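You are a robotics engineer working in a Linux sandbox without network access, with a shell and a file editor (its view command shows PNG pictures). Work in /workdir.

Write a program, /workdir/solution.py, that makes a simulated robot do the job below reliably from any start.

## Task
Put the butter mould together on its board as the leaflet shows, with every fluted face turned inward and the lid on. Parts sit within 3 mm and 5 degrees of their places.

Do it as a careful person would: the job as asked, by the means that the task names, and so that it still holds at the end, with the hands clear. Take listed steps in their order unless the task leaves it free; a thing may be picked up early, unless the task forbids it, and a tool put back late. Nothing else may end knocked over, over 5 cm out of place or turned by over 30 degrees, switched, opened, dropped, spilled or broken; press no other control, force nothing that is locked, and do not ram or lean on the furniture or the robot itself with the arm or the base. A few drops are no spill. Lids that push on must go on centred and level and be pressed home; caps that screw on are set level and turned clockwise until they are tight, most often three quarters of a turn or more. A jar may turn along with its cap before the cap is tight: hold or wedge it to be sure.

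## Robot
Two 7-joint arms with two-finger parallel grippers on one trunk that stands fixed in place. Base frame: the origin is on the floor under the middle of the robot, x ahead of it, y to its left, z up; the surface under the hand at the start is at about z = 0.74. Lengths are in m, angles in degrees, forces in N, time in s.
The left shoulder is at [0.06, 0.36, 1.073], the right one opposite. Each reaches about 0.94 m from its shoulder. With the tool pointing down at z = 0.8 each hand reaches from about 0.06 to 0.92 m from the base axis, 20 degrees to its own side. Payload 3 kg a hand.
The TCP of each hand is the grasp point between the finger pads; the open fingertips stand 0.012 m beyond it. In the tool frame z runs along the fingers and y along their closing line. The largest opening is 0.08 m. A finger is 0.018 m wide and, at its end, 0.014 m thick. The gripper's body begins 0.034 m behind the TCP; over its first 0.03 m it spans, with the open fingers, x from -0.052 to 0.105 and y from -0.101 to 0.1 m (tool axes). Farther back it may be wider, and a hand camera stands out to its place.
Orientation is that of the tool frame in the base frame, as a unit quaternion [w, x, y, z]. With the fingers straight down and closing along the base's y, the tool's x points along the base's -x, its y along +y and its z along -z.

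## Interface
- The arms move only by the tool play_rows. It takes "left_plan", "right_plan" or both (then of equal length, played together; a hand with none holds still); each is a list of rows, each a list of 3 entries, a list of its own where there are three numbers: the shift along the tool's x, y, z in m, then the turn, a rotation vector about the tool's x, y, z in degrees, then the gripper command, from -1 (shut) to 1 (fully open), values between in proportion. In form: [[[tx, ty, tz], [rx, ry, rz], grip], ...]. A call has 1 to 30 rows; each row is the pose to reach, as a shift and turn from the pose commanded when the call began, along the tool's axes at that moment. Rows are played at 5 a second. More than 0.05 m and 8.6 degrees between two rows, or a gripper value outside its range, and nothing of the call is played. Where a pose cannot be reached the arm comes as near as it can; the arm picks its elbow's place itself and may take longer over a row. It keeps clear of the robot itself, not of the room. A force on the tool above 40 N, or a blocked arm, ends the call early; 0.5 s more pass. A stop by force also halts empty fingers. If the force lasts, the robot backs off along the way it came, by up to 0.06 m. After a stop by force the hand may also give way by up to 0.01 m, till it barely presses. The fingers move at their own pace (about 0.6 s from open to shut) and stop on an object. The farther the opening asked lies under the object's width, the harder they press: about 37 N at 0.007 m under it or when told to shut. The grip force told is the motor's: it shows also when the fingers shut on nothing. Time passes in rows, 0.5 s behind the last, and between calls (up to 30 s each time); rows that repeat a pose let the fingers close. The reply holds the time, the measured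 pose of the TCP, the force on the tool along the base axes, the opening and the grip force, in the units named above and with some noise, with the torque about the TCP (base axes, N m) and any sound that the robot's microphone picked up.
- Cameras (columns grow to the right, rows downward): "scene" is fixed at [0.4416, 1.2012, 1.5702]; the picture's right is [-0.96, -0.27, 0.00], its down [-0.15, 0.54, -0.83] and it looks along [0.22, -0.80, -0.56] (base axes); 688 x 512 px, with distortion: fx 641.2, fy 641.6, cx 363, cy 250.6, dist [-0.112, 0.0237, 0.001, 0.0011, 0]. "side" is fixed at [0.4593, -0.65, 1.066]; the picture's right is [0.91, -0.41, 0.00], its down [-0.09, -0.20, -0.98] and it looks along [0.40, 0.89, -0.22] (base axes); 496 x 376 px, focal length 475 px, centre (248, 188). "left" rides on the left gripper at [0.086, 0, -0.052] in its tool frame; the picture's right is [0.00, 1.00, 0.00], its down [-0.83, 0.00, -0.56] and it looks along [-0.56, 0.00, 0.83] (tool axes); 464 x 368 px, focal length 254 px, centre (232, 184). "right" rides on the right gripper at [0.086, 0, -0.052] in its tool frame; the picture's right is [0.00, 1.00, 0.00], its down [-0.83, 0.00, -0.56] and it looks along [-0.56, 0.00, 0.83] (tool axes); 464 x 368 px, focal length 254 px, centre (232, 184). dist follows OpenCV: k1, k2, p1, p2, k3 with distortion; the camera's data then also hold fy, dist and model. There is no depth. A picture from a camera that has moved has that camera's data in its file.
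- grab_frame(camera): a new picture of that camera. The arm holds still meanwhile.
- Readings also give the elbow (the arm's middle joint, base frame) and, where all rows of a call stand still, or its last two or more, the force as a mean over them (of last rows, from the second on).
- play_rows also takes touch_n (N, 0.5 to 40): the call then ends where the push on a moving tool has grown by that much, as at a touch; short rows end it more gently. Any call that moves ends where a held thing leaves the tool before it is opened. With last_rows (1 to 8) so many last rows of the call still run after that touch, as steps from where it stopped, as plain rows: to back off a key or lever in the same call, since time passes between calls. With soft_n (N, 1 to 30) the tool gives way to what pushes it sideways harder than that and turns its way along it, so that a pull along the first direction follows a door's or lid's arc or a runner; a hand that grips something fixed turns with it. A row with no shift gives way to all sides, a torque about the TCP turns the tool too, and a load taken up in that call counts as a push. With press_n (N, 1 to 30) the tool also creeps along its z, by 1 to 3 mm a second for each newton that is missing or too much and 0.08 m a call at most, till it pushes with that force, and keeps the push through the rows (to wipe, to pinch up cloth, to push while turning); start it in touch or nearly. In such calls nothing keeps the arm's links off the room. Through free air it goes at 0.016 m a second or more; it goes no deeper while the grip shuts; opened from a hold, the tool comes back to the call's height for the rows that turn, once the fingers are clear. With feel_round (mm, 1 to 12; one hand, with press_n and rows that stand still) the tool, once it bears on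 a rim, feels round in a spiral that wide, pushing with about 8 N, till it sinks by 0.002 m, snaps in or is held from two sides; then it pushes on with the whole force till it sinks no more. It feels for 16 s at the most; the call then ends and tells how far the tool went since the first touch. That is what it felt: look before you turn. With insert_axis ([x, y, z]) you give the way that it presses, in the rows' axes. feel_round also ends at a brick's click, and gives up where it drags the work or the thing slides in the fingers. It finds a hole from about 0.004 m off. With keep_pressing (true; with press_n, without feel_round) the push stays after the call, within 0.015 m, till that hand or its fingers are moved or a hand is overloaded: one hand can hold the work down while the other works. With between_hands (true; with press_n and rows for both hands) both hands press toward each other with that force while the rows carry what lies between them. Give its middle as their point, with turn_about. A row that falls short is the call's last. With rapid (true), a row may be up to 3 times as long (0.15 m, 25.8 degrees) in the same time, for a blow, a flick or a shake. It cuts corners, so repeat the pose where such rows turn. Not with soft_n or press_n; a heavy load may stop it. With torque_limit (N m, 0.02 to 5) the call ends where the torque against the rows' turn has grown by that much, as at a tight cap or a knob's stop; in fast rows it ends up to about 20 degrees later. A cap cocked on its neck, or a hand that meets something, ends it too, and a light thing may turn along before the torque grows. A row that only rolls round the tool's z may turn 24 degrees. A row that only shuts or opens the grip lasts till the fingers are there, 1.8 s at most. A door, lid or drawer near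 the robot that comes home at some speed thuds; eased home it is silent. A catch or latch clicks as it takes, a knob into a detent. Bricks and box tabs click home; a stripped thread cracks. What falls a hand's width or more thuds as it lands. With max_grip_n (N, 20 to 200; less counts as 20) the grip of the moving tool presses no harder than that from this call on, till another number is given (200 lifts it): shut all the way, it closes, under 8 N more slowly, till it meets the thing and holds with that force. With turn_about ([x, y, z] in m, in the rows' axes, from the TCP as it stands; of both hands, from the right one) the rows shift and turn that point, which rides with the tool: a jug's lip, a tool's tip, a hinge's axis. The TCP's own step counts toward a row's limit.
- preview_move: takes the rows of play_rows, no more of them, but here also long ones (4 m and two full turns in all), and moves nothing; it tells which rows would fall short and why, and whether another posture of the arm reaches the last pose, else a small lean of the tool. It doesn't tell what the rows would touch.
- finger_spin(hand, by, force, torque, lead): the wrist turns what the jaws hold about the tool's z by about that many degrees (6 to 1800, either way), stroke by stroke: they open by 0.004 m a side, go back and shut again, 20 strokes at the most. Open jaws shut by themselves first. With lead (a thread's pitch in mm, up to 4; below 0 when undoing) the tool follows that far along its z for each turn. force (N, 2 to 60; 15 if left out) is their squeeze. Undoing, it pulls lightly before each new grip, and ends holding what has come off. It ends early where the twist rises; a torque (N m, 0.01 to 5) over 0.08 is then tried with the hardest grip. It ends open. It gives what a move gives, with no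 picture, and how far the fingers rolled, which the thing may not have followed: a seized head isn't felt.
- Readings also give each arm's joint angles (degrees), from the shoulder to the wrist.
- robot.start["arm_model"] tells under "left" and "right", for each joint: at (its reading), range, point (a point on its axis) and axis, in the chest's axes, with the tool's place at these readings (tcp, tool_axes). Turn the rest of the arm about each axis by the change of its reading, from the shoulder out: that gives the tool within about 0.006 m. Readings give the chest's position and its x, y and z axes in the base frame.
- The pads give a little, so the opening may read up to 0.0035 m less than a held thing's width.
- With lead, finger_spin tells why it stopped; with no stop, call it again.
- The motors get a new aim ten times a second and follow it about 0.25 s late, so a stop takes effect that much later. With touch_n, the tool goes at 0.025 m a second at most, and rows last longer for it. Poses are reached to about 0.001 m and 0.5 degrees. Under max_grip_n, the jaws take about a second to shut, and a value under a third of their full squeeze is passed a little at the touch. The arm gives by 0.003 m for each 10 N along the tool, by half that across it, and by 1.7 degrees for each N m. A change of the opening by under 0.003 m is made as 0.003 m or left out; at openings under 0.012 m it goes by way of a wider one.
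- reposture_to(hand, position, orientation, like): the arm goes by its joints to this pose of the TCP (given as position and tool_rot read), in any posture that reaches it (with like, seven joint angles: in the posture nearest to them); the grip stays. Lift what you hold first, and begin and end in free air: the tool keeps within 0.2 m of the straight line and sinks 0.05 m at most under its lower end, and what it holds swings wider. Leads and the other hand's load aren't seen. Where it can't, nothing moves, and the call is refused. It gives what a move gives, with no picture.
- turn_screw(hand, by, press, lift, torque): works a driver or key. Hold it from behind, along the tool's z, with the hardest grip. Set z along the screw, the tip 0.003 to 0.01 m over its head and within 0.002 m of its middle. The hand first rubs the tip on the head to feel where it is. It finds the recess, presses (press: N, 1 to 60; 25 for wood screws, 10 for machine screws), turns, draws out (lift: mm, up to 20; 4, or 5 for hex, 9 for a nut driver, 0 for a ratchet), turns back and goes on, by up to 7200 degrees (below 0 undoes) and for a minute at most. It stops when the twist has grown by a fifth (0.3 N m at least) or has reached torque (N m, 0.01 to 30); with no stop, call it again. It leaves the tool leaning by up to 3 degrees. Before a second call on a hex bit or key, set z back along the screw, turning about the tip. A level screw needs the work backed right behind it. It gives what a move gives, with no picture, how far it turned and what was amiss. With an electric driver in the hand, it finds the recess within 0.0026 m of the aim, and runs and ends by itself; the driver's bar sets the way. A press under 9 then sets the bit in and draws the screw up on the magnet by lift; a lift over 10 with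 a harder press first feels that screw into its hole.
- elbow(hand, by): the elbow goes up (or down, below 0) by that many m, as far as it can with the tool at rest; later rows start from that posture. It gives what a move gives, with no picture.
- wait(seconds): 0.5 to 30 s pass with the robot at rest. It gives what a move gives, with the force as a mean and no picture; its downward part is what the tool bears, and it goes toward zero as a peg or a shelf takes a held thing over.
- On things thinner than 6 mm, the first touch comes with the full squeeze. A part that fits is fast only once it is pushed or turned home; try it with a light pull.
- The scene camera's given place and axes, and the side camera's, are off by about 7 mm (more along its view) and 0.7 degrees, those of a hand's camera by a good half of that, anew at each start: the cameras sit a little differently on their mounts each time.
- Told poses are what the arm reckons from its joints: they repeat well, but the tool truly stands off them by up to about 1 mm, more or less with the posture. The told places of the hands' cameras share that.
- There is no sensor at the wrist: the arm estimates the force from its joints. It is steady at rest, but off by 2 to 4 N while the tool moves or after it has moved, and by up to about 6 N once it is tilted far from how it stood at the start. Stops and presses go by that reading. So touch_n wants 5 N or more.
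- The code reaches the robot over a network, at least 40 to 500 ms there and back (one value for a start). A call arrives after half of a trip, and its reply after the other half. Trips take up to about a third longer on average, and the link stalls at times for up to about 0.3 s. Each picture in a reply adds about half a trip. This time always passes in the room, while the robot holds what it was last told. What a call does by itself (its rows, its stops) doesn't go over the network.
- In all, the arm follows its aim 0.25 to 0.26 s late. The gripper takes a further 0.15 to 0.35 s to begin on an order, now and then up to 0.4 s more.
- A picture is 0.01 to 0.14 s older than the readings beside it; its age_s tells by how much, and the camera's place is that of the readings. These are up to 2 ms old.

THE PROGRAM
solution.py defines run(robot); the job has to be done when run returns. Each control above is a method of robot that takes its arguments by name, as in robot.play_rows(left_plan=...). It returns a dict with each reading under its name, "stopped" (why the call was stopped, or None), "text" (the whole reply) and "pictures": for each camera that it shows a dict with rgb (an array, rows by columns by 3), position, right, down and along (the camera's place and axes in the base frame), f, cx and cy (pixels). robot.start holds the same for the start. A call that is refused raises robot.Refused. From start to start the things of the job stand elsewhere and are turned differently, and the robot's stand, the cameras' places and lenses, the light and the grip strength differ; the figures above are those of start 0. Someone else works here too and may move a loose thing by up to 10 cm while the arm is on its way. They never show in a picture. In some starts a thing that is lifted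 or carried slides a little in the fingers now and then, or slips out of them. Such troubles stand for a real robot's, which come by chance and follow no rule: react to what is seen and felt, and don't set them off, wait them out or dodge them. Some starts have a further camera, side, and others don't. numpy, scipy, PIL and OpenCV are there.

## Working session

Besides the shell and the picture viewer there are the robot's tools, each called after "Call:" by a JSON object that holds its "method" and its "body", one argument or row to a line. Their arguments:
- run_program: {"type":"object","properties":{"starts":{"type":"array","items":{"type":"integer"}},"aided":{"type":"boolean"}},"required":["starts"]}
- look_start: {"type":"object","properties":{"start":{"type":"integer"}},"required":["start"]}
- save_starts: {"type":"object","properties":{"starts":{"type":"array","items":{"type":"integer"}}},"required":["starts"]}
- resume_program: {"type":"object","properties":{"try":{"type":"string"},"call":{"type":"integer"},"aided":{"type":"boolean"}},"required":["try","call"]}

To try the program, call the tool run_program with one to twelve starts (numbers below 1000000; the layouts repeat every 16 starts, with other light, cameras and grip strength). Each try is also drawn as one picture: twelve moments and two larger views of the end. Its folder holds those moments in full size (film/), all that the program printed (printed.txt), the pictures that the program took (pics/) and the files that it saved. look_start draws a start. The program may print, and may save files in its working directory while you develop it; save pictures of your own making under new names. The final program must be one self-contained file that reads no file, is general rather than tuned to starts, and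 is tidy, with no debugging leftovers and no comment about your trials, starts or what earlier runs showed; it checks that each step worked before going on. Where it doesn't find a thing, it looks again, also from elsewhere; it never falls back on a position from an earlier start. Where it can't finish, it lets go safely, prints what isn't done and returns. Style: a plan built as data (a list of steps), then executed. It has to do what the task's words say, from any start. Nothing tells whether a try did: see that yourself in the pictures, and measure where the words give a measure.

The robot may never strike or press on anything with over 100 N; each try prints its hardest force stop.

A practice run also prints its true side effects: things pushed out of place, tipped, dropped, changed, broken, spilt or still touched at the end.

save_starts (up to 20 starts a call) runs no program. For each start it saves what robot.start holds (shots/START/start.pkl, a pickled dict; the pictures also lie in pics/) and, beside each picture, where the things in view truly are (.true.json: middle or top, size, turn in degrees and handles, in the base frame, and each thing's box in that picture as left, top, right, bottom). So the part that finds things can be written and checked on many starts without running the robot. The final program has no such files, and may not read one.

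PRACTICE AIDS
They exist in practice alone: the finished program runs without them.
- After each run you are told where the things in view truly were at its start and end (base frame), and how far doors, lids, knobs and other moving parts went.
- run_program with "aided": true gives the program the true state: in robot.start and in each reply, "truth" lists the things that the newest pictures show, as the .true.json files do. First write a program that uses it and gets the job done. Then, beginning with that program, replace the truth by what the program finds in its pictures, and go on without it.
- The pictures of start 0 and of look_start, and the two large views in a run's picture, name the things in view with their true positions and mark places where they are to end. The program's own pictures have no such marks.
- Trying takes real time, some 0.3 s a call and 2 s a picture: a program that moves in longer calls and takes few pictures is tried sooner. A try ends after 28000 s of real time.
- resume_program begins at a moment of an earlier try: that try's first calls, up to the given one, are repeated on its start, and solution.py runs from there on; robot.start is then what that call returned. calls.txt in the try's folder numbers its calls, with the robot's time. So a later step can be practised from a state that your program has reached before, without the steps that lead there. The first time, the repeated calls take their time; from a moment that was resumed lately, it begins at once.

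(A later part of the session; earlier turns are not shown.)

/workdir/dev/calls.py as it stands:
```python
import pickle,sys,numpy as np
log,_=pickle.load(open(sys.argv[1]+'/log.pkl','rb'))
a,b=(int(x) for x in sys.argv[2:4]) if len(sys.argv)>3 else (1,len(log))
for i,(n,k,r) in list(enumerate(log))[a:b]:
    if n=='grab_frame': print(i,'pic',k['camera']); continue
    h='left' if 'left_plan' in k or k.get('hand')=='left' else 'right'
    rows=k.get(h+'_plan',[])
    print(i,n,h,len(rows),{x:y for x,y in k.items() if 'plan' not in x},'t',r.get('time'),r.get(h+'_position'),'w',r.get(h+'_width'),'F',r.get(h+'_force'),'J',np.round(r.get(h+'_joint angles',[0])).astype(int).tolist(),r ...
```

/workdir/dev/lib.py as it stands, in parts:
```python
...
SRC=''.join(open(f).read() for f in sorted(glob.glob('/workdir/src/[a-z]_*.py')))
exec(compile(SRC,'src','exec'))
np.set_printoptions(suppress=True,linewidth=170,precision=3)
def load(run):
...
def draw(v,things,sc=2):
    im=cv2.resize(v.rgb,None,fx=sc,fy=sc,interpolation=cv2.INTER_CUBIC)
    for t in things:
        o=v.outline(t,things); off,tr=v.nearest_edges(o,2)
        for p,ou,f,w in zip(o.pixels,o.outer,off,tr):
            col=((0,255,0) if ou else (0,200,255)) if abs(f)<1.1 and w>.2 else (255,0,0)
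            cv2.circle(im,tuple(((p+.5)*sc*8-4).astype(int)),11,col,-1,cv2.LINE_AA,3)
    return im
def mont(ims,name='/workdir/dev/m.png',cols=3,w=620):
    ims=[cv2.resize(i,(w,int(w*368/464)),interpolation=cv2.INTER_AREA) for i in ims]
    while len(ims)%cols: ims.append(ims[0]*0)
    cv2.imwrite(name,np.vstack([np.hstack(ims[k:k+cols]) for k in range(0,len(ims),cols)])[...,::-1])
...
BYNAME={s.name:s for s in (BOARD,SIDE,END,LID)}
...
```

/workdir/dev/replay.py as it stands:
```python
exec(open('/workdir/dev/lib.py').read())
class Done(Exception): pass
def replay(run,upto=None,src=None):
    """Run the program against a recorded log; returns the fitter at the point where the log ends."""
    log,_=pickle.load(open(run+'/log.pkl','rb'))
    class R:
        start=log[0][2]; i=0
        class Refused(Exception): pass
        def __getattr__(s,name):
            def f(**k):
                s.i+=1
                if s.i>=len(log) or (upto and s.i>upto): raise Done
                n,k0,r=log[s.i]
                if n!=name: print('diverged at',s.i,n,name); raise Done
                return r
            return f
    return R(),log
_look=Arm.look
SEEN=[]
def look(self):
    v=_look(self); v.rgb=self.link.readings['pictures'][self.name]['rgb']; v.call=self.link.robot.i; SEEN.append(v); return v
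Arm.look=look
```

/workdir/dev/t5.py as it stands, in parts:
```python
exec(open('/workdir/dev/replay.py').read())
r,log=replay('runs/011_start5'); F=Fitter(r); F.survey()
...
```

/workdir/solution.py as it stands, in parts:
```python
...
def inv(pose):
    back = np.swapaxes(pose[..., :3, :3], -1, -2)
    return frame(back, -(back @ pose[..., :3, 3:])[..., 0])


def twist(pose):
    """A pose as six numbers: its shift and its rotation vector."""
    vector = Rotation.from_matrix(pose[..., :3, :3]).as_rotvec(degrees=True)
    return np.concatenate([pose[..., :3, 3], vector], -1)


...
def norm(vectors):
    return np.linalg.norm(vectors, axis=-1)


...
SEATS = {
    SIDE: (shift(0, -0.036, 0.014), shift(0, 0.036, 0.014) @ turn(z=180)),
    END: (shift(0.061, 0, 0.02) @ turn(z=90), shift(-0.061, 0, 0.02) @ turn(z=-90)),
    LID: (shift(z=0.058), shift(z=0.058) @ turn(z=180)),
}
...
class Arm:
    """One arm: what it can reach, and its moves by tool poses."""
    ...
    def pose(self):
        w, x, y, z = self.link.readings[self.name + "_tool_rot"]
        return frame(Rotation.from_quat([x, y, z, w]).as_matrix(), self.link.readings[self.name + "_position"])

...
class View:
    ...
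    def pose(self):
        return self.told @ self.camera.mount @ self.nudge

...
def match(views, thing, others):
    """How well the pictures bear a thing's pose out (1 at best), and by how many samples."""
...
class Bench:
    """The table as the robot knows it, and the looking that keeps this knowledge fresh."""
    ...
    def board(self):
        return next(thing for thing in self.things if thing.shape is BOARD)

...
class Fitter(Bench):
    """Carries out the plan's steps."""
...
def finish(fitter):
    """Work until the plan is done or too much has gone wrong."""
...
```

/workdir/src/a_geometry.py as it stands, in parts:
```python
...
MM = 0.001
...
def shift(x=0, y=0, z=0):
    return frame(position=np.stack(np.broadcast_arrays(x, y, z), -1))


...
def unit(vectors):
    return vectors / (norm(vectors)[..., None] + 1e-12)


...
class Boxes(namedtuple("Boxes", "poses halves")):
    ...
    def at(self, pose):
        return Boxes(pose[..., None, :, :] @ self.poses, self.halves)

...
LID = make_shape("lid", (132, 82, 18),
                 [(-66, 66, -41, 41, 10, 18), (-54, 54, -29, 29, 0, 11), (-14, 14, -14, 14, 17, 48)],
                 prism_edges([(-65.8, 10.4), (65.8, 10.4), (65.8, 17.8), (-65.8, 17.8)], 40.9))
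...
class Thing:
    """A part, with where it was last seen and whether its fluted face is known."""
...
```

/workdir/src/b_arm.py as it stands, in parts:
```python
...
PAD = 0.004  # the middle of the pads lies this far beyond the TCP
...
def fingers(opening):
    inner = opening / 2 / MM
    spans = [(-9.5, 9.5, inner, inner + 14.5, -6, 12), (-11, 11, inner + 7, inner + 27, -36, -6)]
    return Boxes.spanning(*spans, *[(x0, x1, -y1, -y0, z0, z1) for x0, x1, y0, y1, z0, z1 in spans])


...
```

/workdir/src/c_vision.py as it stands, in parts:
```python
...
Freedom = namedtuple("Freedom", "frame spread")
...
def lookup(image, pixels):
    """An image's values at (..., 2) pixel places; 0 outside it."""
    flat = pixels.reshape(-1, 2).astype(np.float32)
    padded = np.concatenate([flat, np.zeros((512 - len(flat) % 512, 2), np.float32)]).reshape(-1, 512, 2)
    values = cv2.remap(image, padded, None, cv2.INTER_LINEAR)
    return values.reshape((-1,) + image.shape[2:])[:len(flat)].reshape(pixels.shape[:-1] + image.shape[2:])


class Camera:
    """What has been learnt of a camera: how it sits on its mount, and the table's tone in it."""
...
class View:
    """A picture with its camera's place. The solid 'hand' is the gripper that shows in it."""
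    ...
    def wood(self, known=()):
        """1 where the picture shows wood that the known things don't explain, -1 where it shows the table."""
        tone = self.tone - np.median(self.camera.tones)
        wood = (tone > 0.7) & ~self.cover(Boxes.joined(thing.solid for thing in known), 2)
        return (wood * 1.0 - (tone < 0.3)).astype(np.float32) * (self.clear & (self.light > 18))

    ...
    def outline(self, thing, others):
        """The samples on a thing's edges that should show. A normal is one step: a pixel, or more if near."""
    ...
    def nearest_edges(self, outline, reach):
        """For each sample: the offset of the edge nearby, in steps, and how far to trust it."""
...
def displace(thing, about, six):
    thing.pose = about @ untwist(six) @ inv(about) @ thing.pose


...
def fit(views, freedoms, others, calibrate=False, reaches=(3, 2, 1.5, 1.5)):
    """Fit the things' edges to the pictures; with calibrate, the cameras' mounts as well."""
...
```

View /workdir/dev/m.png

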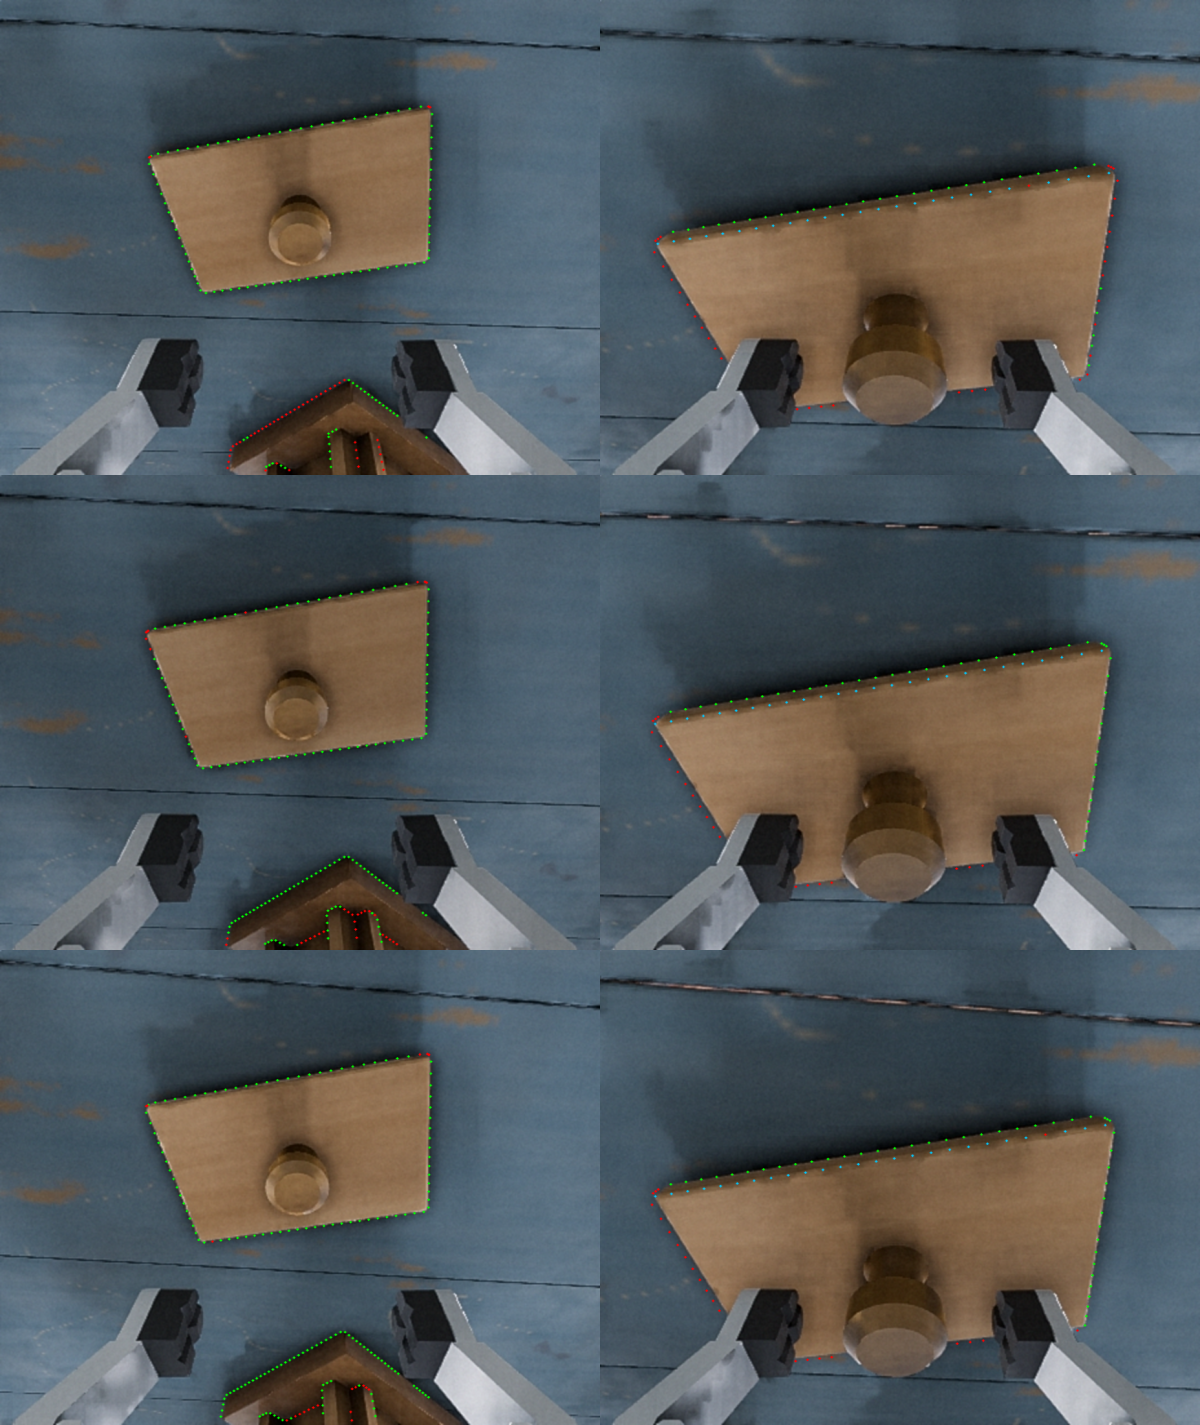

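```bash
cd /workdir && cat > dev/rp.py <<'EOF'
# replays a run with its own solution.py and prints the seating details
import sys,pickle,numpy as np
run=sys.argv[1]; upto=int(sys.argv[2])
lib=open('/workdir/dev/lib.py').read().replace("exec(compile(SRC,'src','exec'))",f"exec(open('{run}/solution.py').read().split('# ---- development')[0])")
exec(open('/workdir/dev/replay.py').read().replace("exec(open('/workdir/dev/lib.py').read())",'exec(lib)'))
R,log=replay(sys.argv[1],upto); ims=[]; want=[int(a) for a in sys.argv[3:]]
S=np.array([1e3]*3+[1]*3)
def err(F,t):
    return min((twist(inv(F.board.pose@s)@t.pose)*S for s in SEATS[t.shape]),key=lambda e:norm(e[:3])).round(1)
_feel=Arm.feel
def feel(self,*p,force=8):
    r=_feel(self,*p,force=force)
    if self.held: print(R.i,'feel',r,err(F,self.held),log[R.i][2][self.name+'_force'],self.pose[:3,2].round(2))
    return r
Arm.feel=feel
_track=track
def track(views,thing,freedom,others,enough=.6):
    p=thing.pose; r=_track(views,thing,freedom,others,enough)
    if len(views)==1:
        if R.i>=min(want,default=0)-12: print(R.i,'track',thing.shape.name,r,np.round(match(views,thing,others),2),(twist(inv(p)@thing.pose)*S).round(1))
        if R.i in want: ims[:]=[i for i in ims if i[0]!=R.i]+[(R.i,draw(views[0],F.things))]
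    return r
F=Fitter(R)
try: finish(F)
except Done: pass
if ims: mont([i[1] for i in ims],cols=min(3,len(ims)),w=560)
EOF
python3 dev/calls.py runs/015_start34 34 62 | cut -c1-110 | grep -n pic | tr '\n' ' '; python3 dev/calls.py runs/015_start36 17 48 | cut -c1-110 | grep pic | tr '\n' ' '; python3 dev/calls.py runs/015_start38 20 32 | cut -c1-110 | grep pic | tr '\n' ' '; echo; OMP_NUM_THREADS=1 python3 dev/rp.py runs/015_start34 58 | tail -22 & OMP_NUM_THREADS=1 python3 dev/rp.py runs/015_start36 46 > /tmp/a.txt; wait; echo; cat /tmp/a.txt
```

```text
3:36 pic right 5:38 pic right 9:42 pic right 11:44 pic right 16:49 pic right 23:56 pic right 28:61 pic right 19 pic left 21 pic left 25 pic left 27 pic left 32 pic left 37 pic left 42 pic left 21 pic left 23 pic left 27 pic left 
19 track long side True [ 1. 75.] [-0.7 -0.1  0.   0.  -0.   0.1]
21 track long side True [ 1. 47.] [ 0.5 -0.2 -0.  -0.   0.  -0.1]
25 track long side True [ 0.98 51.  ] [-0.7  0.1 -0.2  0.  -0.4  0.2]
27 track long side True [ 0.95 49.  ] [-0.3 -0.2 -0.3  0.2  0.3  0. ]
27 track mould True [  0.95 132.  ] [ 0.1  0.1 -0.  -0.  -0.   0.1]
29 feel False [ 0.8 -1.1 -0.5  0.3  0.   0.1] [0.2, 1.9, 2.7] [ 0.09 -0.02 -1.  ]
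33 track mould True [  0.7 253. ] [ 1.2 -1.  -0.   0.  -0.  -0. ]
33 track long side True [ 1. 73.] [-0.8  0.9  0.7 -0.5  0.1 -0. ]
36 track long side True [ 1. 94.] [ 1.  -0.4 -0.  -0.  -0.  -0. ]
38 track long side True [ 0.95 59.  ] [ 0.2  0.1 -0.   0.   0.   0. ]
42 track long side True [ 0.98 42.  ] [ 0.4  0.2 -0.1 -0.   0.3  0.1]
44 track long side True [ 0.78 40.  ] [ 5.1  0.4 -1.3  0.2 -4.5 -0.5]
44 track mould True [ 0.85 40.  ] [-2.1 -1.  -0.  -0.  -0.   0.4]
46 feel False [ 1.2 -0.   2.  -0.2 -1.  -0.2] [-2.4, -2.4, 7.4] [ 0.11 -0.03 -0.99]
49 track long side True [ 0.82 40.  ] [ 0.2  0.1  0.2 -0.  -0.1 -0. ]
49 track mould True [ 0.88 43.  ] [-0.4  0.3 -0.   0.  -0.   0.2]
51 feel False [ 0.3  0.2  1.7  0.  -0.9 -0.2] [-2.8, -3.9, 6.8] [ 0.11 -0.03 -0.99]
56 track mould True [  0.65 232.  ] [ 3.2 -0.7 -0.   0.   0.  -0.3]
56 track long side True [ 0.95 73.  ] [-2.2 -0.3  0.5 -0.1  2.4  0.7]
Looking again: the long side does not sit right.

19 track long side True [ 1. 73.] [-0.1 -0.2  0.  -0.   0.   0.2]
21 track long side True [ 0.96 46.  ] [ 0.1 -0.2  0.  -0.  -0.  -0. ]
25 track long side True [ 1. 46.] [ 0.6  0.   0.5 -0.  -0.1  0.1]
27 track long side True [ 0.87 46.  ] [ 1.  -0.1  1.   0.1 -1.4  0. ]
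27 track mould True [  0.99 127.  ] [-0.1 -0.6 -0.  -0.   0.  -0.1]
29 feel False [-0.8  0.   2.  -0.2 -0.6 -0.1] [-3.0, -1.6, 5.8] [-0.13 -0.14 -0.98]
32 track long side True [ 0.88 48.  ] [ 1.4  0.7 -0.5  0.8 -2.4 -0.2]
32 track mould True [  0.95 127.  ] [-2.2  0.6 -0.   0.   0.  -0.3]
34 feel True [-0.1  0.4  4.  -0.6 -0.5  0. ] [0.4, -2.1, -1.0] [-0.15 -0.18 -0.97]
37 track long side True [ 0.77 46.  ] [-3.9 -0.1  1.7  0.3  2.8 -0.1]
37 track mould True [  0.97 146.  ] [-0.4  0.  -0.  -0.   0.   0.1]
39 feel False [-1.2  0.3  3.  -0.5  0.1 -0.2] [-1.5, -0.8, 6.3] [-0.12 -0.16 -0.98]
42 track long side True [ 0.85 46.  ] [-2.   0.1 -1.1 -0.1  1.7 -0.1]
42 track mould True [  0.97 125.  ] [-0.1  0.3 -0.  -0.   0.  -0. ]
44 feel True [-2.3  0.5  4.3 -2.9 -0.1 -0.2] [0.3, -2.0, 2.2] [-0.07 -0.16 -0.98]
Looking again: the long side did not go into its seat.
```

```bash
cd /workdir && OMP_NUM_THREADS=1 python3 dev/rp.py runs/015_start34 58 42 44 56 >/dev/null; cp dev/m.png /tmp/m1.png; OMP_NUM_THREADS=1 python3 dev/rp.py runs/015_start36 46 27 32 37 > /dev/null; cp dev/m.png /tmp/m2.png;  OMP_NUM_THREADS=1 python3 dev/rp.py runs/015_start38 32 23 27 29 | tail -4; python3 -c "
import cv2,numpy as np
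a=[cv2.imread(f) for f in ('/tmp/m1.png','/tmp/m2.png','/workdir/dev/m.png')]
w=max(x.shape[1] for x in a); cv2.imwrite('/workdir/dev/m.png',np.vstack([np.pad(x,((0,0),(0,w-x.shape[1]),(0,0))) for x in a]))"
```

```text
23 track long side True [ 0.98 48.  ] [-0.1  0.  -0.  -0.   0.   0.1]
27 track long side False [ 0.16 48.  ] [0. 0. 0. 0. 0. 0.]
Looking again: the long side is not seen in the fingers.
30 feel True [ -31.1 -185.4    8.5    0.2    0.1  -32.2] [0.0, 1.1, 0.4] [-0.08 -0.15 -0.99]
```

View /workdir/dev/m.png

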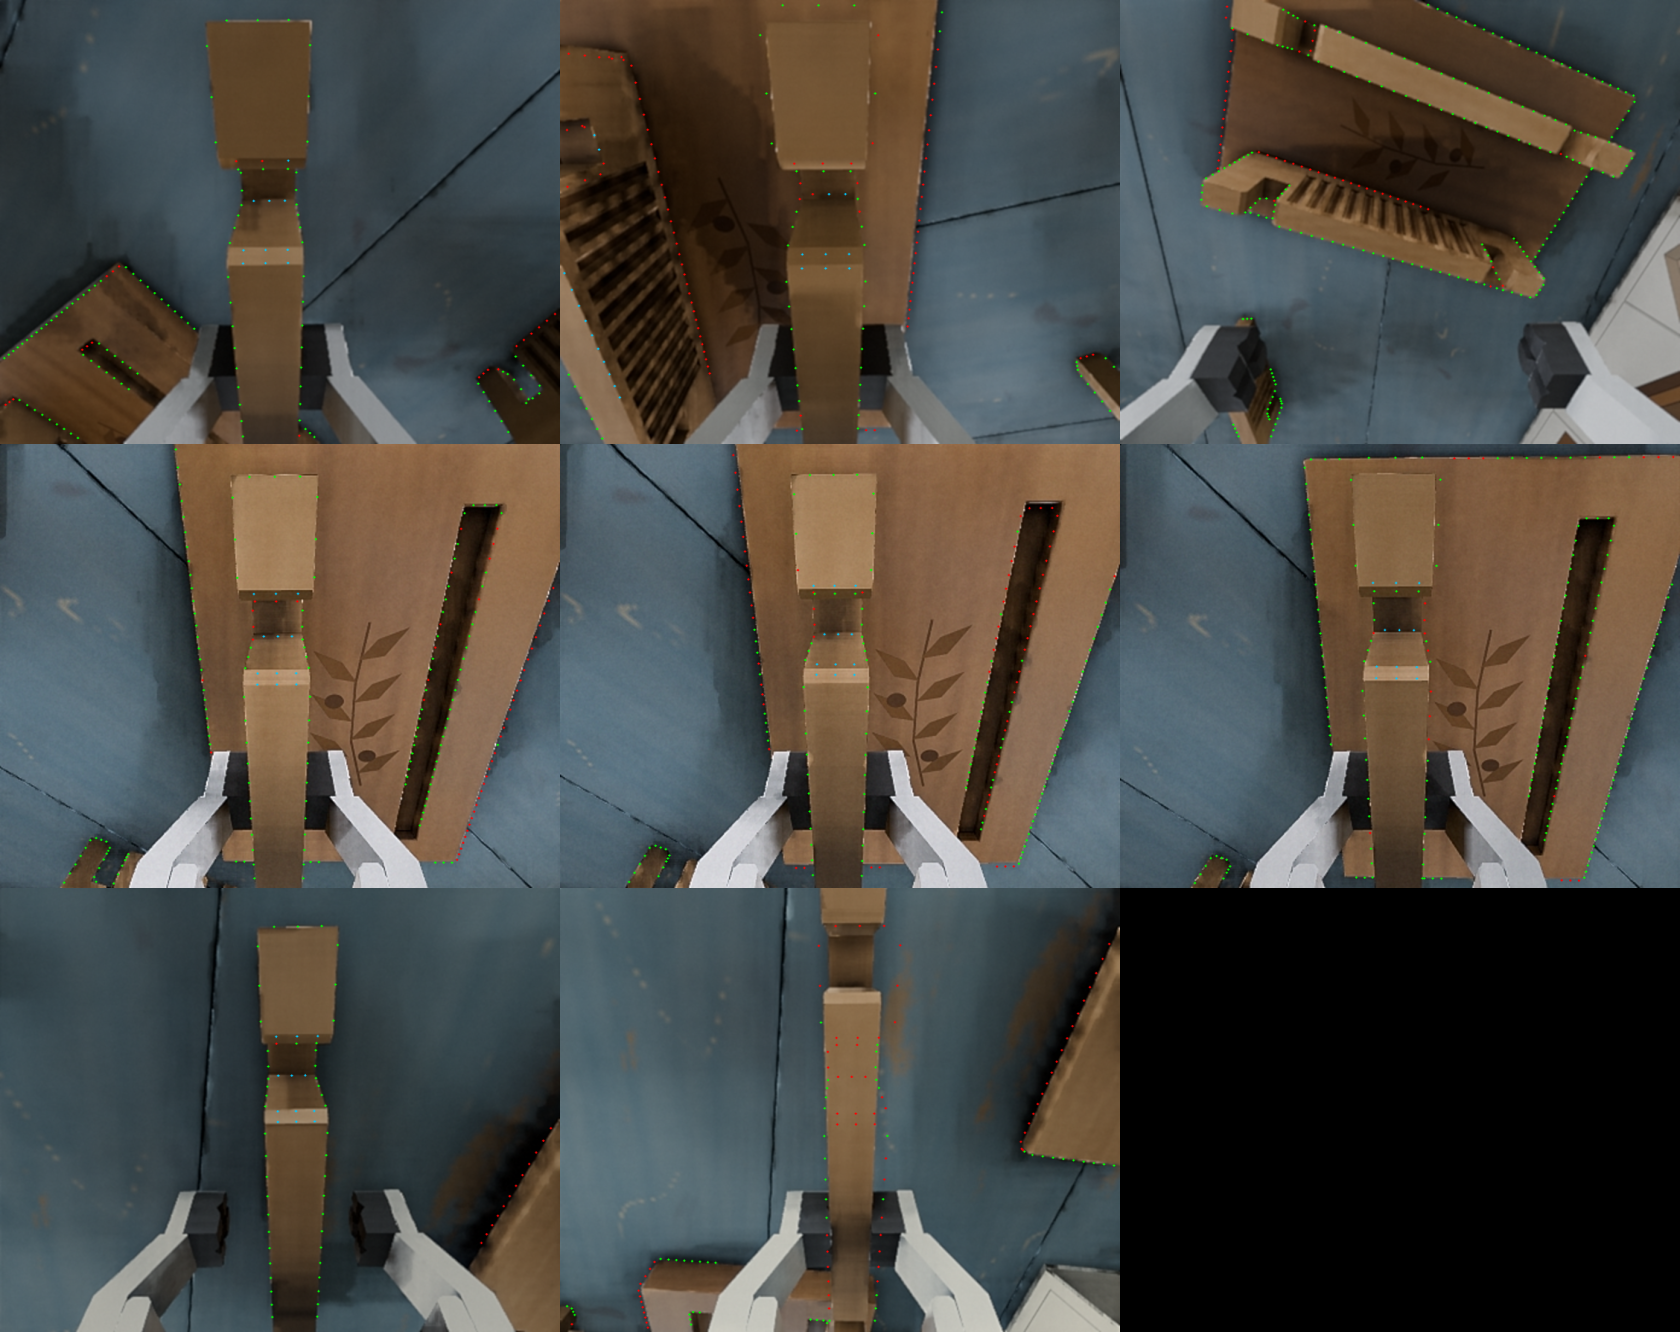

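```bash
cd /workdir && cat > dev/gather.py <<'EOF'
# collects the in-hand pictures of a run by replaying it
import sys,pickle,numpy as np
run=sys.argv[1]
lib=open('/workdir/dev/lib.py').read().replace("exec(compile(SRC,'src','exec'))",f"exec(open('{run}/solution.py').read().split('# ---- development')[0])")
exec(open('/workdir/dev/replay.py').read().replace("exec(open('/workdir/dev/lib.py').read())",'exec(lib)'))
R,log=replay(sys.argv[1],int(sys.argv[2]) if len(sys.argv)>2 else None); out=[]; first={}
_take=Fitter.take
def take(self,m): first[m.arm.name]=(inv(m.tool),R.i); _take(self,m)
Fitter.take=take
_th=Bench.track_held
def th(self,arm,view):
    out.append(dict(call=R.i,pic=log[R.i][2]['pictures'][arm.name],tool=arm.pose,width=arm.width,mount=arm.camera.mount,tones=list(arm.camera.tones),shape=arm.held.shape.name,in0=first[arm.name][0],grasp=first[arm.name][1],others=[(t.shape.name,t.pose) for t in self.things if t is not arm.held]))
    _th(self,arm,view); out[-1]['est']=arm.in_hand
Bench.track_held=th
import io,contextlib
with contextlib.redirect_stdout(io.StringIO()):
    try: finish(Fitter(R))
    except Done: pass
pickle.dump(out,open('/tmp/held_'+sys.argv[1].split('/')[-1]+'.pkl','wb')); print(sys.argv[1],len(out),R.i,len(log))
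EOF
export OMP_NUM_THREADS=1; (python3 dev/gather.py runs/015_start28 210; for s in 29 30 31 32 33; do python3 dev/gather.py runs/015_start$s; done) > /tmp/a.txt 2>&1 & for s in 34 35 36 37 38 39; do python3 dev/gather.py runs/015_start$s; done; wait; cat /tmp/a.txt
```

```text
runs/015_start34 20 167 171
runs/015_start35 19 167 172
runs/015_start36 22 175 179
runs/015_start37 18 129 133
runs/015_start38 17 184 188
runs/015_start39 15 245 249
runs/015_start28 14 211 542
runs/015_start29 19 203 208
runs/015_start30 16 125 129
runs/015_start31 17 123 128
runs/015_start32 18 120 124
runs/015_start33 16 154 159
```

```bash
cd /workdir && cat > dev/t_held.py <<'EOF'
exec(open('/workdir/dev/lib.py').read())
def crispness(view,thing,others):
    o=view.outline(thing,others); off,tr=view.nearest_edges(o,2)
    w=1+4*unit(o.normals)[:,1]**2
    inside = lookup(view.wood(), o.pixels - 2.5 * o.normals)
    return (w*(np.minimum(2*tr,1)*np.exp(-(off/.7)**2)-(inside<-.5)*o.outer)).sum()/max(w.sum(),20)
def est(view,thing,tool,others):
    before=thing.pose; about=tool@shift(z=PAD); found=[]
    play=np.array((2*MM,.4*MM,2*MM,1.5,1.5,2) if thing.shape is LID else (2*MM,.3*MM,2*MM,.3,.7,.3))
    for x,z in product((0,5,-5,10,-10,15,-15),(0,4,8,12,16,20,24)):
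        thing.pose=before; displace(thing,about,(x*MM,0,z*MM,0,0,0))
        fit([view],{thing:Freedom(about,play)},others)
        found.append((crispness(view,thing,others),twist(inv(about)@thing.pose@inv(before)@about)*([1e3]*3+[1]*3),thing.pose))
    return found
ims=[]
for f in sorted(glob.glob('/tmp/held_*.pkl'))[int(sys.argv[1])::2]:
    for d in pickle.load(open(f,'rb')):
        c=Camera(); c.mount=d['mount']; c.tones=d['tones']
        v=View(c,d['pic'],fingers(d['width']).at(d['tool'])); v.rgb=d['pic']['rgb']
        t=Thing(BYNAME[d['shape']],d['tool']@d['in0']); others=[Thing(BYNAME[n],p) for n,p in d['others']]
        F=est(v,t,d['tool'],others); b=max(F,key=lambda f:f[0])
        far=max((f[0] for f in F if norm((f[1]-b[1])[:3])>3),default=0)
        if norm(F[0][1][:3])>1.6 or norm((b[1]-F[0][1])[:3])>1.5 or F[0][0]<.55:
            print(f[-6:-4],d['grasp'],d['call'],d['shape'][:5],int(d['width']*1e3),f"first {F[0][0]:.2f}",F[0][1][[0,2,4]].round(1),f"best {b[0]:.2f}",b[1][[0,2,4]].round(1),f'other {far:.2f}','down',(-d['tool'][2,[0,2]]).round(1))
        else: ims.append((F[0][0],*F[0][1][[0,2,4]]))
ims=np.array(ims); print(len(ims),'quiet; mean',ims.mean(0),'sd',ims.std(0))
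EOF
export OMP_NUM_THREADS=1; python3 dev/t_held.py 0 > /tmp/a.txt 2>&1 & python3 dev/t_held.py 1; wait; cat /tmp/a.txt
```

```text
29 41 50 long  11 first 0.68 [ 0.3  0.4 -0.1] best 0.70 [16.3  3.4  0. ] other 0.68 down [-0.2  1. ]
29 41 52 long  11 first 0.57 [ 0.2  0.3 -0. ] best 0.64 [16.3  4.  -0.1] other 0.57 down [-0.2  1. ]
29 41 54 long  11 first 0.54 [-0.1  0.7  0. ] best 0.61 [16.4  5.2  0.1] other 0.54 down [-0.2  1. ]
29 82 90 long  11 first 0.44 [ 0.1  0.4 -0.1] best 0.51 [15.9  3.8 -0.1] other 0.46 down [-0.2  1. ]
29 82 95 long  11 first 0.48 [ 0.4  1.3 -0.2] best 0.62 [16.   4.1 -0.1] other 0.58 down [-0.2  1. ]
29 126 135 long  11 first 0.52 [-0.3  0.9 -0.1] best 0.58 [-0.4  2.   0.1] other 0.56 down [-0.2  1. ]
29 126 137 long  11 first 0.33 [-0.   0.2 -0.1] best 0.52 [15.2  0.8 -0.1] other 0.41 down [-0.2  1. ]
29 126 139 long  11 first 0.46 [ 0.1  0.  -0.1] best 0.53 [15.8  0.6  0. ] other 0.51 down [-0.2  1. ]
29 145 153 short 11 first 0.24 [-0.4  2.2 -0.1] best 0.70 [-2.2 14.7 -0.1] other 0.68 down [-0.2  1. ]
29 145 155 short 11 first 0.15 [-0.1  2.2  0. ] best 0.53 [-0.   9.8 -0. ] other 0.51 down [-0.2  1. ]
29 145 157 short 11 first 0.15 [-0.1  2.4 -0.1] best 0.67 [16.3 16.3  0.1] other 0.58 down [-0.2  1. ]
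29 183 191 lid 26 first 0.71 [-1.1  2.2 -0.5] best 0.71 [-1.1  2.2 -0.5] other 0.40 down [-0.  1.]
29 183 193 lid 26 first 0.74 [-1.1  1.7 -0.5] best 0.74 [-1.1  1.7 -0.5] other 0.55 down [-0.  1.]
29 183 195 lid 26 first 0.65 [-1.6  1.9 -0.4] best 0.65 [-1.6  1.9 -0.4] other 0.50 down [-0.  1.]
29 183 197 lid 26 first 0.65 [-1.8  1.8 -0.4] best 0.65 [-1.8  1.9 -0.4] other 0.49 down [-0.  1.]
31 16 25 long  11 first 0.59 [-0.5  0.2 -0.2] best 0.73 [15.2  3.  -0.1] other 0.64 down [0.1 1. ]
31 16 27 long  11 first 0.72 [-0.8 -0.4 -0. ] best 0.73 [15.3  1.4 -0.1] other 0.72 down [0.1 1. ]
31 16 30 long  11 first 0.45 [-0.2 -0.7  0.1] best 0.46 [-0.7  0.7  0.2] other 0.39 down [-0.2  1. ]
31 37 50 long  11 first 0.49 [0.5 0.1 0. ] best 0.49 [0.5 0.1 0. ] other 0.48 down [-0.2  1. ]
31 56 69 short 11 first 0.77 [-1.9 -0.7 -0. ] best 0.78 [-2.3 -0.2  0.2] other 0.67 down [-0.1  1. ]
33 68 79 short 11 first 0.76 [-0.  -0.1 -0.1] best 0.80 [-1.5  1.5  0.2] other 0.71 down [-0.2  1. ]
33 68 81 short 11 first 0.54 [-1.2 -0.7  0.1] best 0.72 [17.2  3.3  0.2] other 0.54 down [-0.2  1. ]
33 88 99 short 11 first 0.70 [-0. -0.  0.] best 0.71 [-0.9  2.2  0.1] other 0.64 down [-0.4  0.9]
33 131 143 lid 27 first 0.55 [-0.9  1.4 -0.2] best 0.55 [-0.9  1.4 -0.2] other 0.47 down [-0.2  1. ]
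33 131 145 lid 27 first 0.58 [-1.5  1.3 -0.3] best 0.58 [-1.5  1.3 -0.3] other 0.46 down [-0.3  1. ]
33 131 147 lid 27 first 0.68 [-1.5  1.5 -0.3] best 0.68 [-1.5  1.5 -0.3] other 0.63 down [-0.3  1. ]
35 16 28 long  11 first 0.39 [-1.  -0.5  0.1] best 0.39 [-2.7  1.8 -0. ] other 0.37 down [-0.2  1. ]
35 34 44 long  11 first 0.42 [-0.1  8.  -0.8] best 0.88 [-1.5 14.5  0.3] other 0.72 down [-0.1  1. ]
35 34 46 long  11 first 0.38 [ 0.4  5.7 -0.8] best 0.81 [-1.  13.   0.1] other 0.68 down [-0.1  1. ]
35 98 112 short 47 first 0.46 [-1.8  6.  -0.4] best 0.54 [-2.2  7.7 -0.7] other 0.52 down [0.6 0.8]
35 98 114 short 47 first 0.44 [-1.3  6.4 -0.9] best 0.58 [-3.6 10.5  0. ] other 0.51 down [0.6 0.8]
35 117 128 short 11 first 0.32 [ 0.9 -1.1  0.1] best 0.73 [12.  -0.3  0.2] other 0.66 down [0.2 0.7]
35 117 130 short 11 first 0.32 [ 0.7 -0.8  0.1] best 0.71 [13.1 -0.7  0. ] other 0.67 down [-0.2  0.7]
35 117 132 short 11 first 0.36 [ 0.9 -1.1  0.1] best 0.81 [12.2 -0.1  0.1] other 0.63 down [-0.4  0.8]
35 117 134 short 11 first 0.43 [ 0.6 -0.7  0.1] best 0.81 [11.8  0.8  0.1] other 0.79 down [-0.5  0.9]
35 140 151 lid 27 first 0.97 [0.7 1.7 0.1] best 0.97 [0.7 1.7 0.1] other 0.69 down [0.4 0.9]
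37 42 52 long  11 first 0.71 [-1.3  0.7 -0.5] best 0.79 [-1.5  1.6 -0.3] other 0.33 down [-0.  1.]
37 42 54 long  11 first 0.80 [-1.5  0.7 -0.5] best 0.80 [-1.5  0.7 -0.5] other 0.57 down [-0.  1.]
37 60 70 short 11 first 0.53 [ 1.  -0.6 -0. ] best 0.56 [0.7 1.3 0.1] other 0.38 down [-0.2  1. ]
37 60 72 short 11 first 0.52 [ 0.4 -0.4  0.1] best 0.56 [15.4 20.   0. ] other 0.54 down [-0.2  1. ]
37 60 77 short 11 first 0.51 [ 0.6 -1.4  0.1] best 0.59 [-2.7 -1.7  0.2] other 0.51 down [-0.1  1. ]
37 83 94 short 11 first 0.75 [ 2.  -0.5  0.1] best 0.75 [ 2.  -0.5  0.1] other 0.59 down [0.4 0.9]
37 83 96 short 11 first 0.66 [ 2.4 -0.5 -0.1] best 0.66 [ 2.4 -0.5 -0.1] other 0.59 down [0.1 0.9]
37 83 98 short 11 first 0.48 [ 0.4 -1.1  0. ] best 0.80 [ 3.6 -0.9  0. ] other 0.72 down [-0.4  0.9]
37 83 100 short 11 first 0.44 [ 0.4 -0.9  0. ] best 0.74 [ 3.5 -0.9  0. ] other 0.73 down [-0.4  0.9]
39 18 30 long  11 first 0.48 [ 0.5  0.3 -0.1] best 0.58 [15.8  3.7 -0.1] other 0.50 down [-0.2  1. ]
39 55 69 short 11 first 0.58 [-0.4  0.7  0.3] best 0.78 [17.   4.5  0.1] other 0.71 down [-0.2  1. ]
39 222 232 lid 27 first 0.71 [-0.3  2.1 -0.2] best 0.71 [-0.3  2.1 -0.2] other 0.46 down [0. 1.]
39 222 234 lid 27 first 0.63 [-0.3  1.8 -0.2] best 0.64 [-0.4  1.8 -0.2] other 0.38 down [-0.  1.]
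39 222 236 lid 27 first 0.61 [-0.2  1.9 -0.3] best 0.62 [-0.3  1.9 -0.2] other 0.38 down [-0.  1.]
39 222 238 lid 27 first 0.72 [-0.2  2.1 -0.3] best 0.72 [-0.2  2.1 -0.3] other 0.45 down [-0.  1.]
53 quiet; mean [ 0.758  0.039  0.168 -0.046] sd [0.11  0.583 0.741 0.19 ]
28 16 27 long  11 first 0.58 [-0.2  0.3  0. ] best 0.62 [-1.7  2.5 -0.1] other 0.34 down [-0.2  1. ]
28 59 69 long  53 first 0.80 [ 0.4  1.5 -0.2] best 0.80 [ 0.4  1.5 -0.2] other 0.51 down [-0.6  0.8]
28 89 99 long  53 first 0.24 [-1.   3.  -0.3] best 0.85 [ 3.4  5.6 -0.3] other 0.38 down [0.9 0.5]
28 89 101 long  53 first 0.26 [-1.4  3.4 -0.3] best 0.87 [ 2.9  6.  -0.3] other 0.38 down [0.9 0.5]
28 104 116 long  11 first 0.80 [2.5 0.3 0.2] best 0.80 [2.5 0.3 0.2] other 0.67 down [-0.1  0.9]
28 104 118 long  11 first 0.69 [ 1.5 -0.3  0.2] best 0.70 [-1.5  2.3  0.6] other 0.69 down [-0.2  0.9]
28 104 122 long  11 first 0.68 [1.7 0.4 0.2] best 0.72 [1.2 0.9 0.2] other 0.65 down [-0.6  0.8]
28 129 141 short 47 first 0.78 [-0.8  1.7 -0.1] best 0.78 [-0.8  1.7 -0.1] other 0.43 down [0.8 0.6]
30 16 27 long  11 first 0.51 [ 0.4 -1.1  0.1] best 0.51 [ 0.4 -1.1  0.1] other 0.50 down [-0.2  1. ]
30 60 70 short 11 first 0.21 [0.6 0.6 0. ] best 0.74 [ 1.3 19.5  0.2] other 0.72 down [-0.  1.]
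30 60 72 short 11 first 0.23 [-0.2  1.  -0. ] best 0.71 [ 2.7 16.3  0. ] other 0.65 down [0. 1.]
30 60 74 short 11 first 0.22 [-0.4  1.5 -0.1] best 0.76 [ 1.4 17.5  0.1] other 0.66 down [0. 1.]
30 101 112 lid 27 first 0.62 [-1.   1.3 -0.6] best 0.62 [-1.   1.3 -0.6] other 0.44 down [-0.1  1. ]
30 101 114 lid 26 first 0.17 [ 0.2  2.9 -0. ] best 0.70 [-1.2  5.  -0.2] other 0.46 down [-0.1  1. ]
30 101 116 lid 26 first 0.69 [-1.4  5.  -0.2] best 0.69 [-1.4  5.  -0.2] other 0.41 down [-0.1  1. ]
30 101 118 lid 26 first 0.69 [-1.2  4.7 -0.1] best 0.70 [-1.3  4.8 -0.1] other 0.45 down [-0.1  1. ]
32 16 28 long  11 first 0.47 [-0.6 -0.7  0. ] best 0.52 [-0.5  0.3  0.4] other 0.32 down [-0.2  1. ]
32 34 42 long  11 first 0.68 [-0.7  0.3 -0. ] best 0.71 [-1.3  1.7  0.4] other 0.45 down [-0.2  0.9]
32 34 44 long  11 first 0.47 [-0.4  0.4  0. ] best 0.62 [-2.5  2.2  0.2] other 0.33 down [-0.2  1. ]
32 34 46 long  11 first 0.42 [-0.6 -0.4  0.1] best 0.43 [-0.9  1.3  0.2] other 0.36 down [-0.1  1. ]
34 33 44 long  11 first 0.45 [ 0.5 -0.3  0. ] best 0.53 [0.3 0.7 0.3] other 0.45 down [-0.2  1. ]
34 33 49 long  11 first 0.45 [ 0.5 -0.3  0. ] best 0.49 [0.3 0.6 0.3] other 0.46 down [-0.1  1. ]
34 74 83 long  11 first 0.55 [0.1 0.2 0. ] best 0.66 [-1.2  2.6 -0.1] other 0.44 down [-0.2  1. ]
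34 108 122 short 11 first 0.53 [ 0.9 -0.4  0.1] best 0.57 [5.6 0.9 0. ] other 0.56 down [-0.4  0.9]
34 108 126 short 11 first 0.93 [1.7 0.  0.1] best 0.93 [1.7 0.  0.1] other 0.68 down [-0.6  0.8]
34 108 131 short 11 first 0.92 [1.8 0.2 0.1] best 0.92 [1.8 0.2 0.1] other 0.70 down [-0.6  0.8]
36 16 27 long  11 first 0.58 [-0.3 -0.6 -0.1] best 0.70 [15.5  2.8  0. ] other 0.59 down [-0.2  1. ]
36 16 32 long  11 first 0.60 [-0.4  0.2 -0.1] best 0.66 [15.3  3.7 -0.1] other 0.62 down [-0.2  1. ]
36 16 37 long  11 first 0.47 [ 1.  -0.8 -0.1] best 0.69 [ 2.2 -0.8 -0. ] other 0.61 down [-0.2  1. ]
36 16 42 long  11 first 0.51 [-0.1  0.5 -0.3] best 0.65 [15.5  5.5  0.1] other 0.61 down [-0.2  1. ]
36 65 75 long  11 first 0.76 [ 0.6  2.4 -0.2] best 0.77 [0.6 3.1 0. ] other 0.48 down [-0.1  1. ]
36 65 78 long  11 first 0.57 [ 0.4  1.5 -0.1] best 0.71 [15.6  6.5 -0. ] other 0.57 down [-0.2  1. ]
36 130 142 short 11 first 0.75 [-0.4  1.1 -0.2] best 0.75 [-1.4  3.3 -0.1] other 0.70 down [-0.4  0.9]
36 130 145 short 11 first 0.86 [0.3 1.5 0. ] best 0.90 [-0.4  3.3  0.1] other 0.73 down [-0.2  1. ]
36 130 147 short 11 first 0.83 [ 0.5  1.4 -0.1] best 0.88 [-0.4  3.4 -0. ] other 0.73 down [-0.2  1. ]
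38 19 27 long  11 first 0.04 [-0.   1.3  0. ] best 0.70 [15.5 20.8 -0.1] other 0.56 down [-0.2  1. ]
38 96 108 long  11 first 0.49 [0.1 0.2 0.1] best 0.58 [15.4  2.3 -0. ] other 0.56 down [-0.3  1. ]
38 96 113 long  11 first 0.60 [-0.2  0.7 -0. ] best 0.65 [-0.2  2.2  0.2] other 0.62 down [-0.2  1. ]
38 120 132 short 11 first 0.70 [ 0.4 -0.2  0. ] best 0.71 [-0.4  1.5  0.1] other 0.59 down [-0.1  1. ]
38 141 156 short 11 first 0.53 [ 0.9 -0.   0.2] best 0.73 [-2.   1.5  0.1] other 0.59 down [-0.1  1. ]
38 162 175 lid 27 first 0.51 [-0.9  0.4  0.7] best 0.51 [-0.9  0.4  0.7] other 0.45 down [-0.3  1. ]
66 quiet; mean [ 0.758  0.069  0.292 -0.032] sd [0.111 0.602 0.587 0.202]
```

```bash
cd /workdir && cat > dev/t_held2.py <<'EOF'
exec(open('/workdir/dev/lib.py').read())
SLID={('29',145):150,('30',60):0,('30',101):113,('35',34):0,('35',98):0,('35',117):0,('28',89):0,('38',19):0}
rows=[]
for f in sorted(glob.glob('/tmp/held_*.pkl')):
    for d in pickle.load(open(f,'rb')):
        c=Camera(); c.mount=d['mount']; c.tones=d['tones']
        v=View(c,d['pic'],fingers(d['width']).at(d['tool']))
        t=Thing(BYNAME[d['shape']],d['tool']@d['in0']); others=[Thing(BYNAME[n],p) for n,p in d['others']]
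        about=d['tool']@shift(z=PAD); before=t.pose
        play=np.array((2*MM,.4*MM,2*MM,1.5,1.5,2) if t.shape is LID else (1*MM,.3*MM,1*MM,.2,.3,.2))
        fit([v],{t:Freedom(about,play)},others); m=match([v],t,others)
        six=twist(inv(about)@t.pose@inv(before)@about)*([1e3]*3+[1]*3)
        key=(f[-6:-4],d['grasp']); slid=key in SLID and d['call']>SLID[key]
        if slid or m[0]<.8 or norm(six[:3])>2: print(*key,d['call'],d['shape'][:5],int(d['width']*1e3),'SLID' if slid else '    ',round(m[0],2),m[1],six[[0,2,4]].round(1))
EOF
OMP_NUM_THREADS=1 python3 dev/t_held2.py
```

```text
28 89 99 long  53 SLID 0.51 60 [-0.9  2.5 -0.2]
28 89 101 long  53 SLID 0.53 60 [-1.2  2.7 -0.2]
29 41 54 long  11      0.72 44 [0.1 0.3 0. ]
29 41 59 long  11      0.68 42 [-0.1  0.2 -0. ]
29 82 90 long  11      0.78 46 [ 0.2  0.3 -0. ]
29 82 95 long  11      0.77 46 [ 0.5  0.8 -0.1]
29 126 137 long  11      0.57 50 [ 0.   0.1 -0. ]
29 145 153 short 11 SLID 0.56 43 [-0.2  0.4 -0. ]
29 145 155 short 11 SLID 0.28 43 [-0.2  0.4 -0. ]
29 145 157 short 11 SLID 0.25 44 [-0.   0.5 -0. ]
29 183 191 lid 26      0.96 60 [-1.1  2.2 -0.5]
29 183 193 lid 26      1.0 60 [-1.1  1.7 -0.5]
29 183 195 lid 26      0.97 61 [-1.6  1.9 -0.4]
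29 183 197 lid 26      0.98 60 [-1.8  1.8 -0.4]
30 16 27 long  11      0.79 44 [ 0.3 -0.7  0.1]
30 60 70 short 11 SLID 0.38 41 [ 0.4 -0.   0. ]
30 60 72 short 11 SLID 0.38 41 [-0.1  0.1 -0. ]
30 60 74 short 11 SLID 0.39 43 [-0.   0.2 -0. ]
30 101 114 lid 26 SLID 0.08 62 [ 0.2  2.9 -0. ]
30 101 116 lid 26 SLID 1.0 67 [-1.4  5.  -0.2]
30 101 118 lid 26 SLID 0.99 67 [-1.2  4.7 -0.1]
31 16 30 long  11      0.67 46 [-0.3 -0.4  0. ]
31 37 50 long  11      0.79 46 [ 0.4  0.1 -0. ]
32 16 28 long  11      0.78 36 [-0.6 -0.6  0. ]
32 34 44 long  11      0.77 35 [-0.4  0.2 -0. ]
33 68 81 short 11      0.75 43 [-1.  -0.5 -0. ]
33 88 99 short 11      0.77 31 [-0.  0.  0.]
33 131 145 lid 27      0.91 58 [-1.5  1.3 -0.3]
33 131 147 lid 27      0.99 58 [-1.5  1.5 -0.3]
34 33 44 long  11      0.75 42 [ 0.4 -0.2  0. ]
34 74 83 long  11      0.8 46 [0.1 0.2 0. ]
35 16 28 long  11      0.77 40 [-0.9 -0.5  0.1]
35 34 44 long  11 SLID 0.13 35 [ 0.3  0.1 -0. ]
35 34 46 long  11 SLID 0.29 35 [ 0.5  0.8 -0.1]
35 98 109 short 47 SLID 0.97 58 [ 1.  -0.5  0.1]
35 98 112 short 47 SLID 0.26 60 [-0.5  1.8 -0. ]
35 98 114 short 47 SLID 0.19 59 [-0.3  1.3 -0. ]
35 117 128 short 11 SLID 0.59 27 [ 0.2 -0.3  0. ]
35 117 130 short 11 SLID 0.68 27 [ 0.2 -0.2  0. ]
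35 117 132 short 11 SLID 0.72 27 [ 0.1 -0.2  0. ]
35 117 134 short 11 SLID 0.88 27 [ 0.2 -0.2  0. ]
36 16 37 long  11      0.78 46 [ 0.4 -0.1 -0. ]
38 19 27 long  11 SLID 0.13 48 [ 0.5  0.3 -0. ]
38 120 134 short 11      0.71 45 [ 0.3 -0.   0. ]
39 18 30 long  11      0.65 44 [ 0.3  0.3 -0. ]
39 222 232 lid 27      1.0 68 [-0.3  2.1 -0.2]
39 222 238 lid 27      1.0 68 [-0.2  2.1 -0.3]
```

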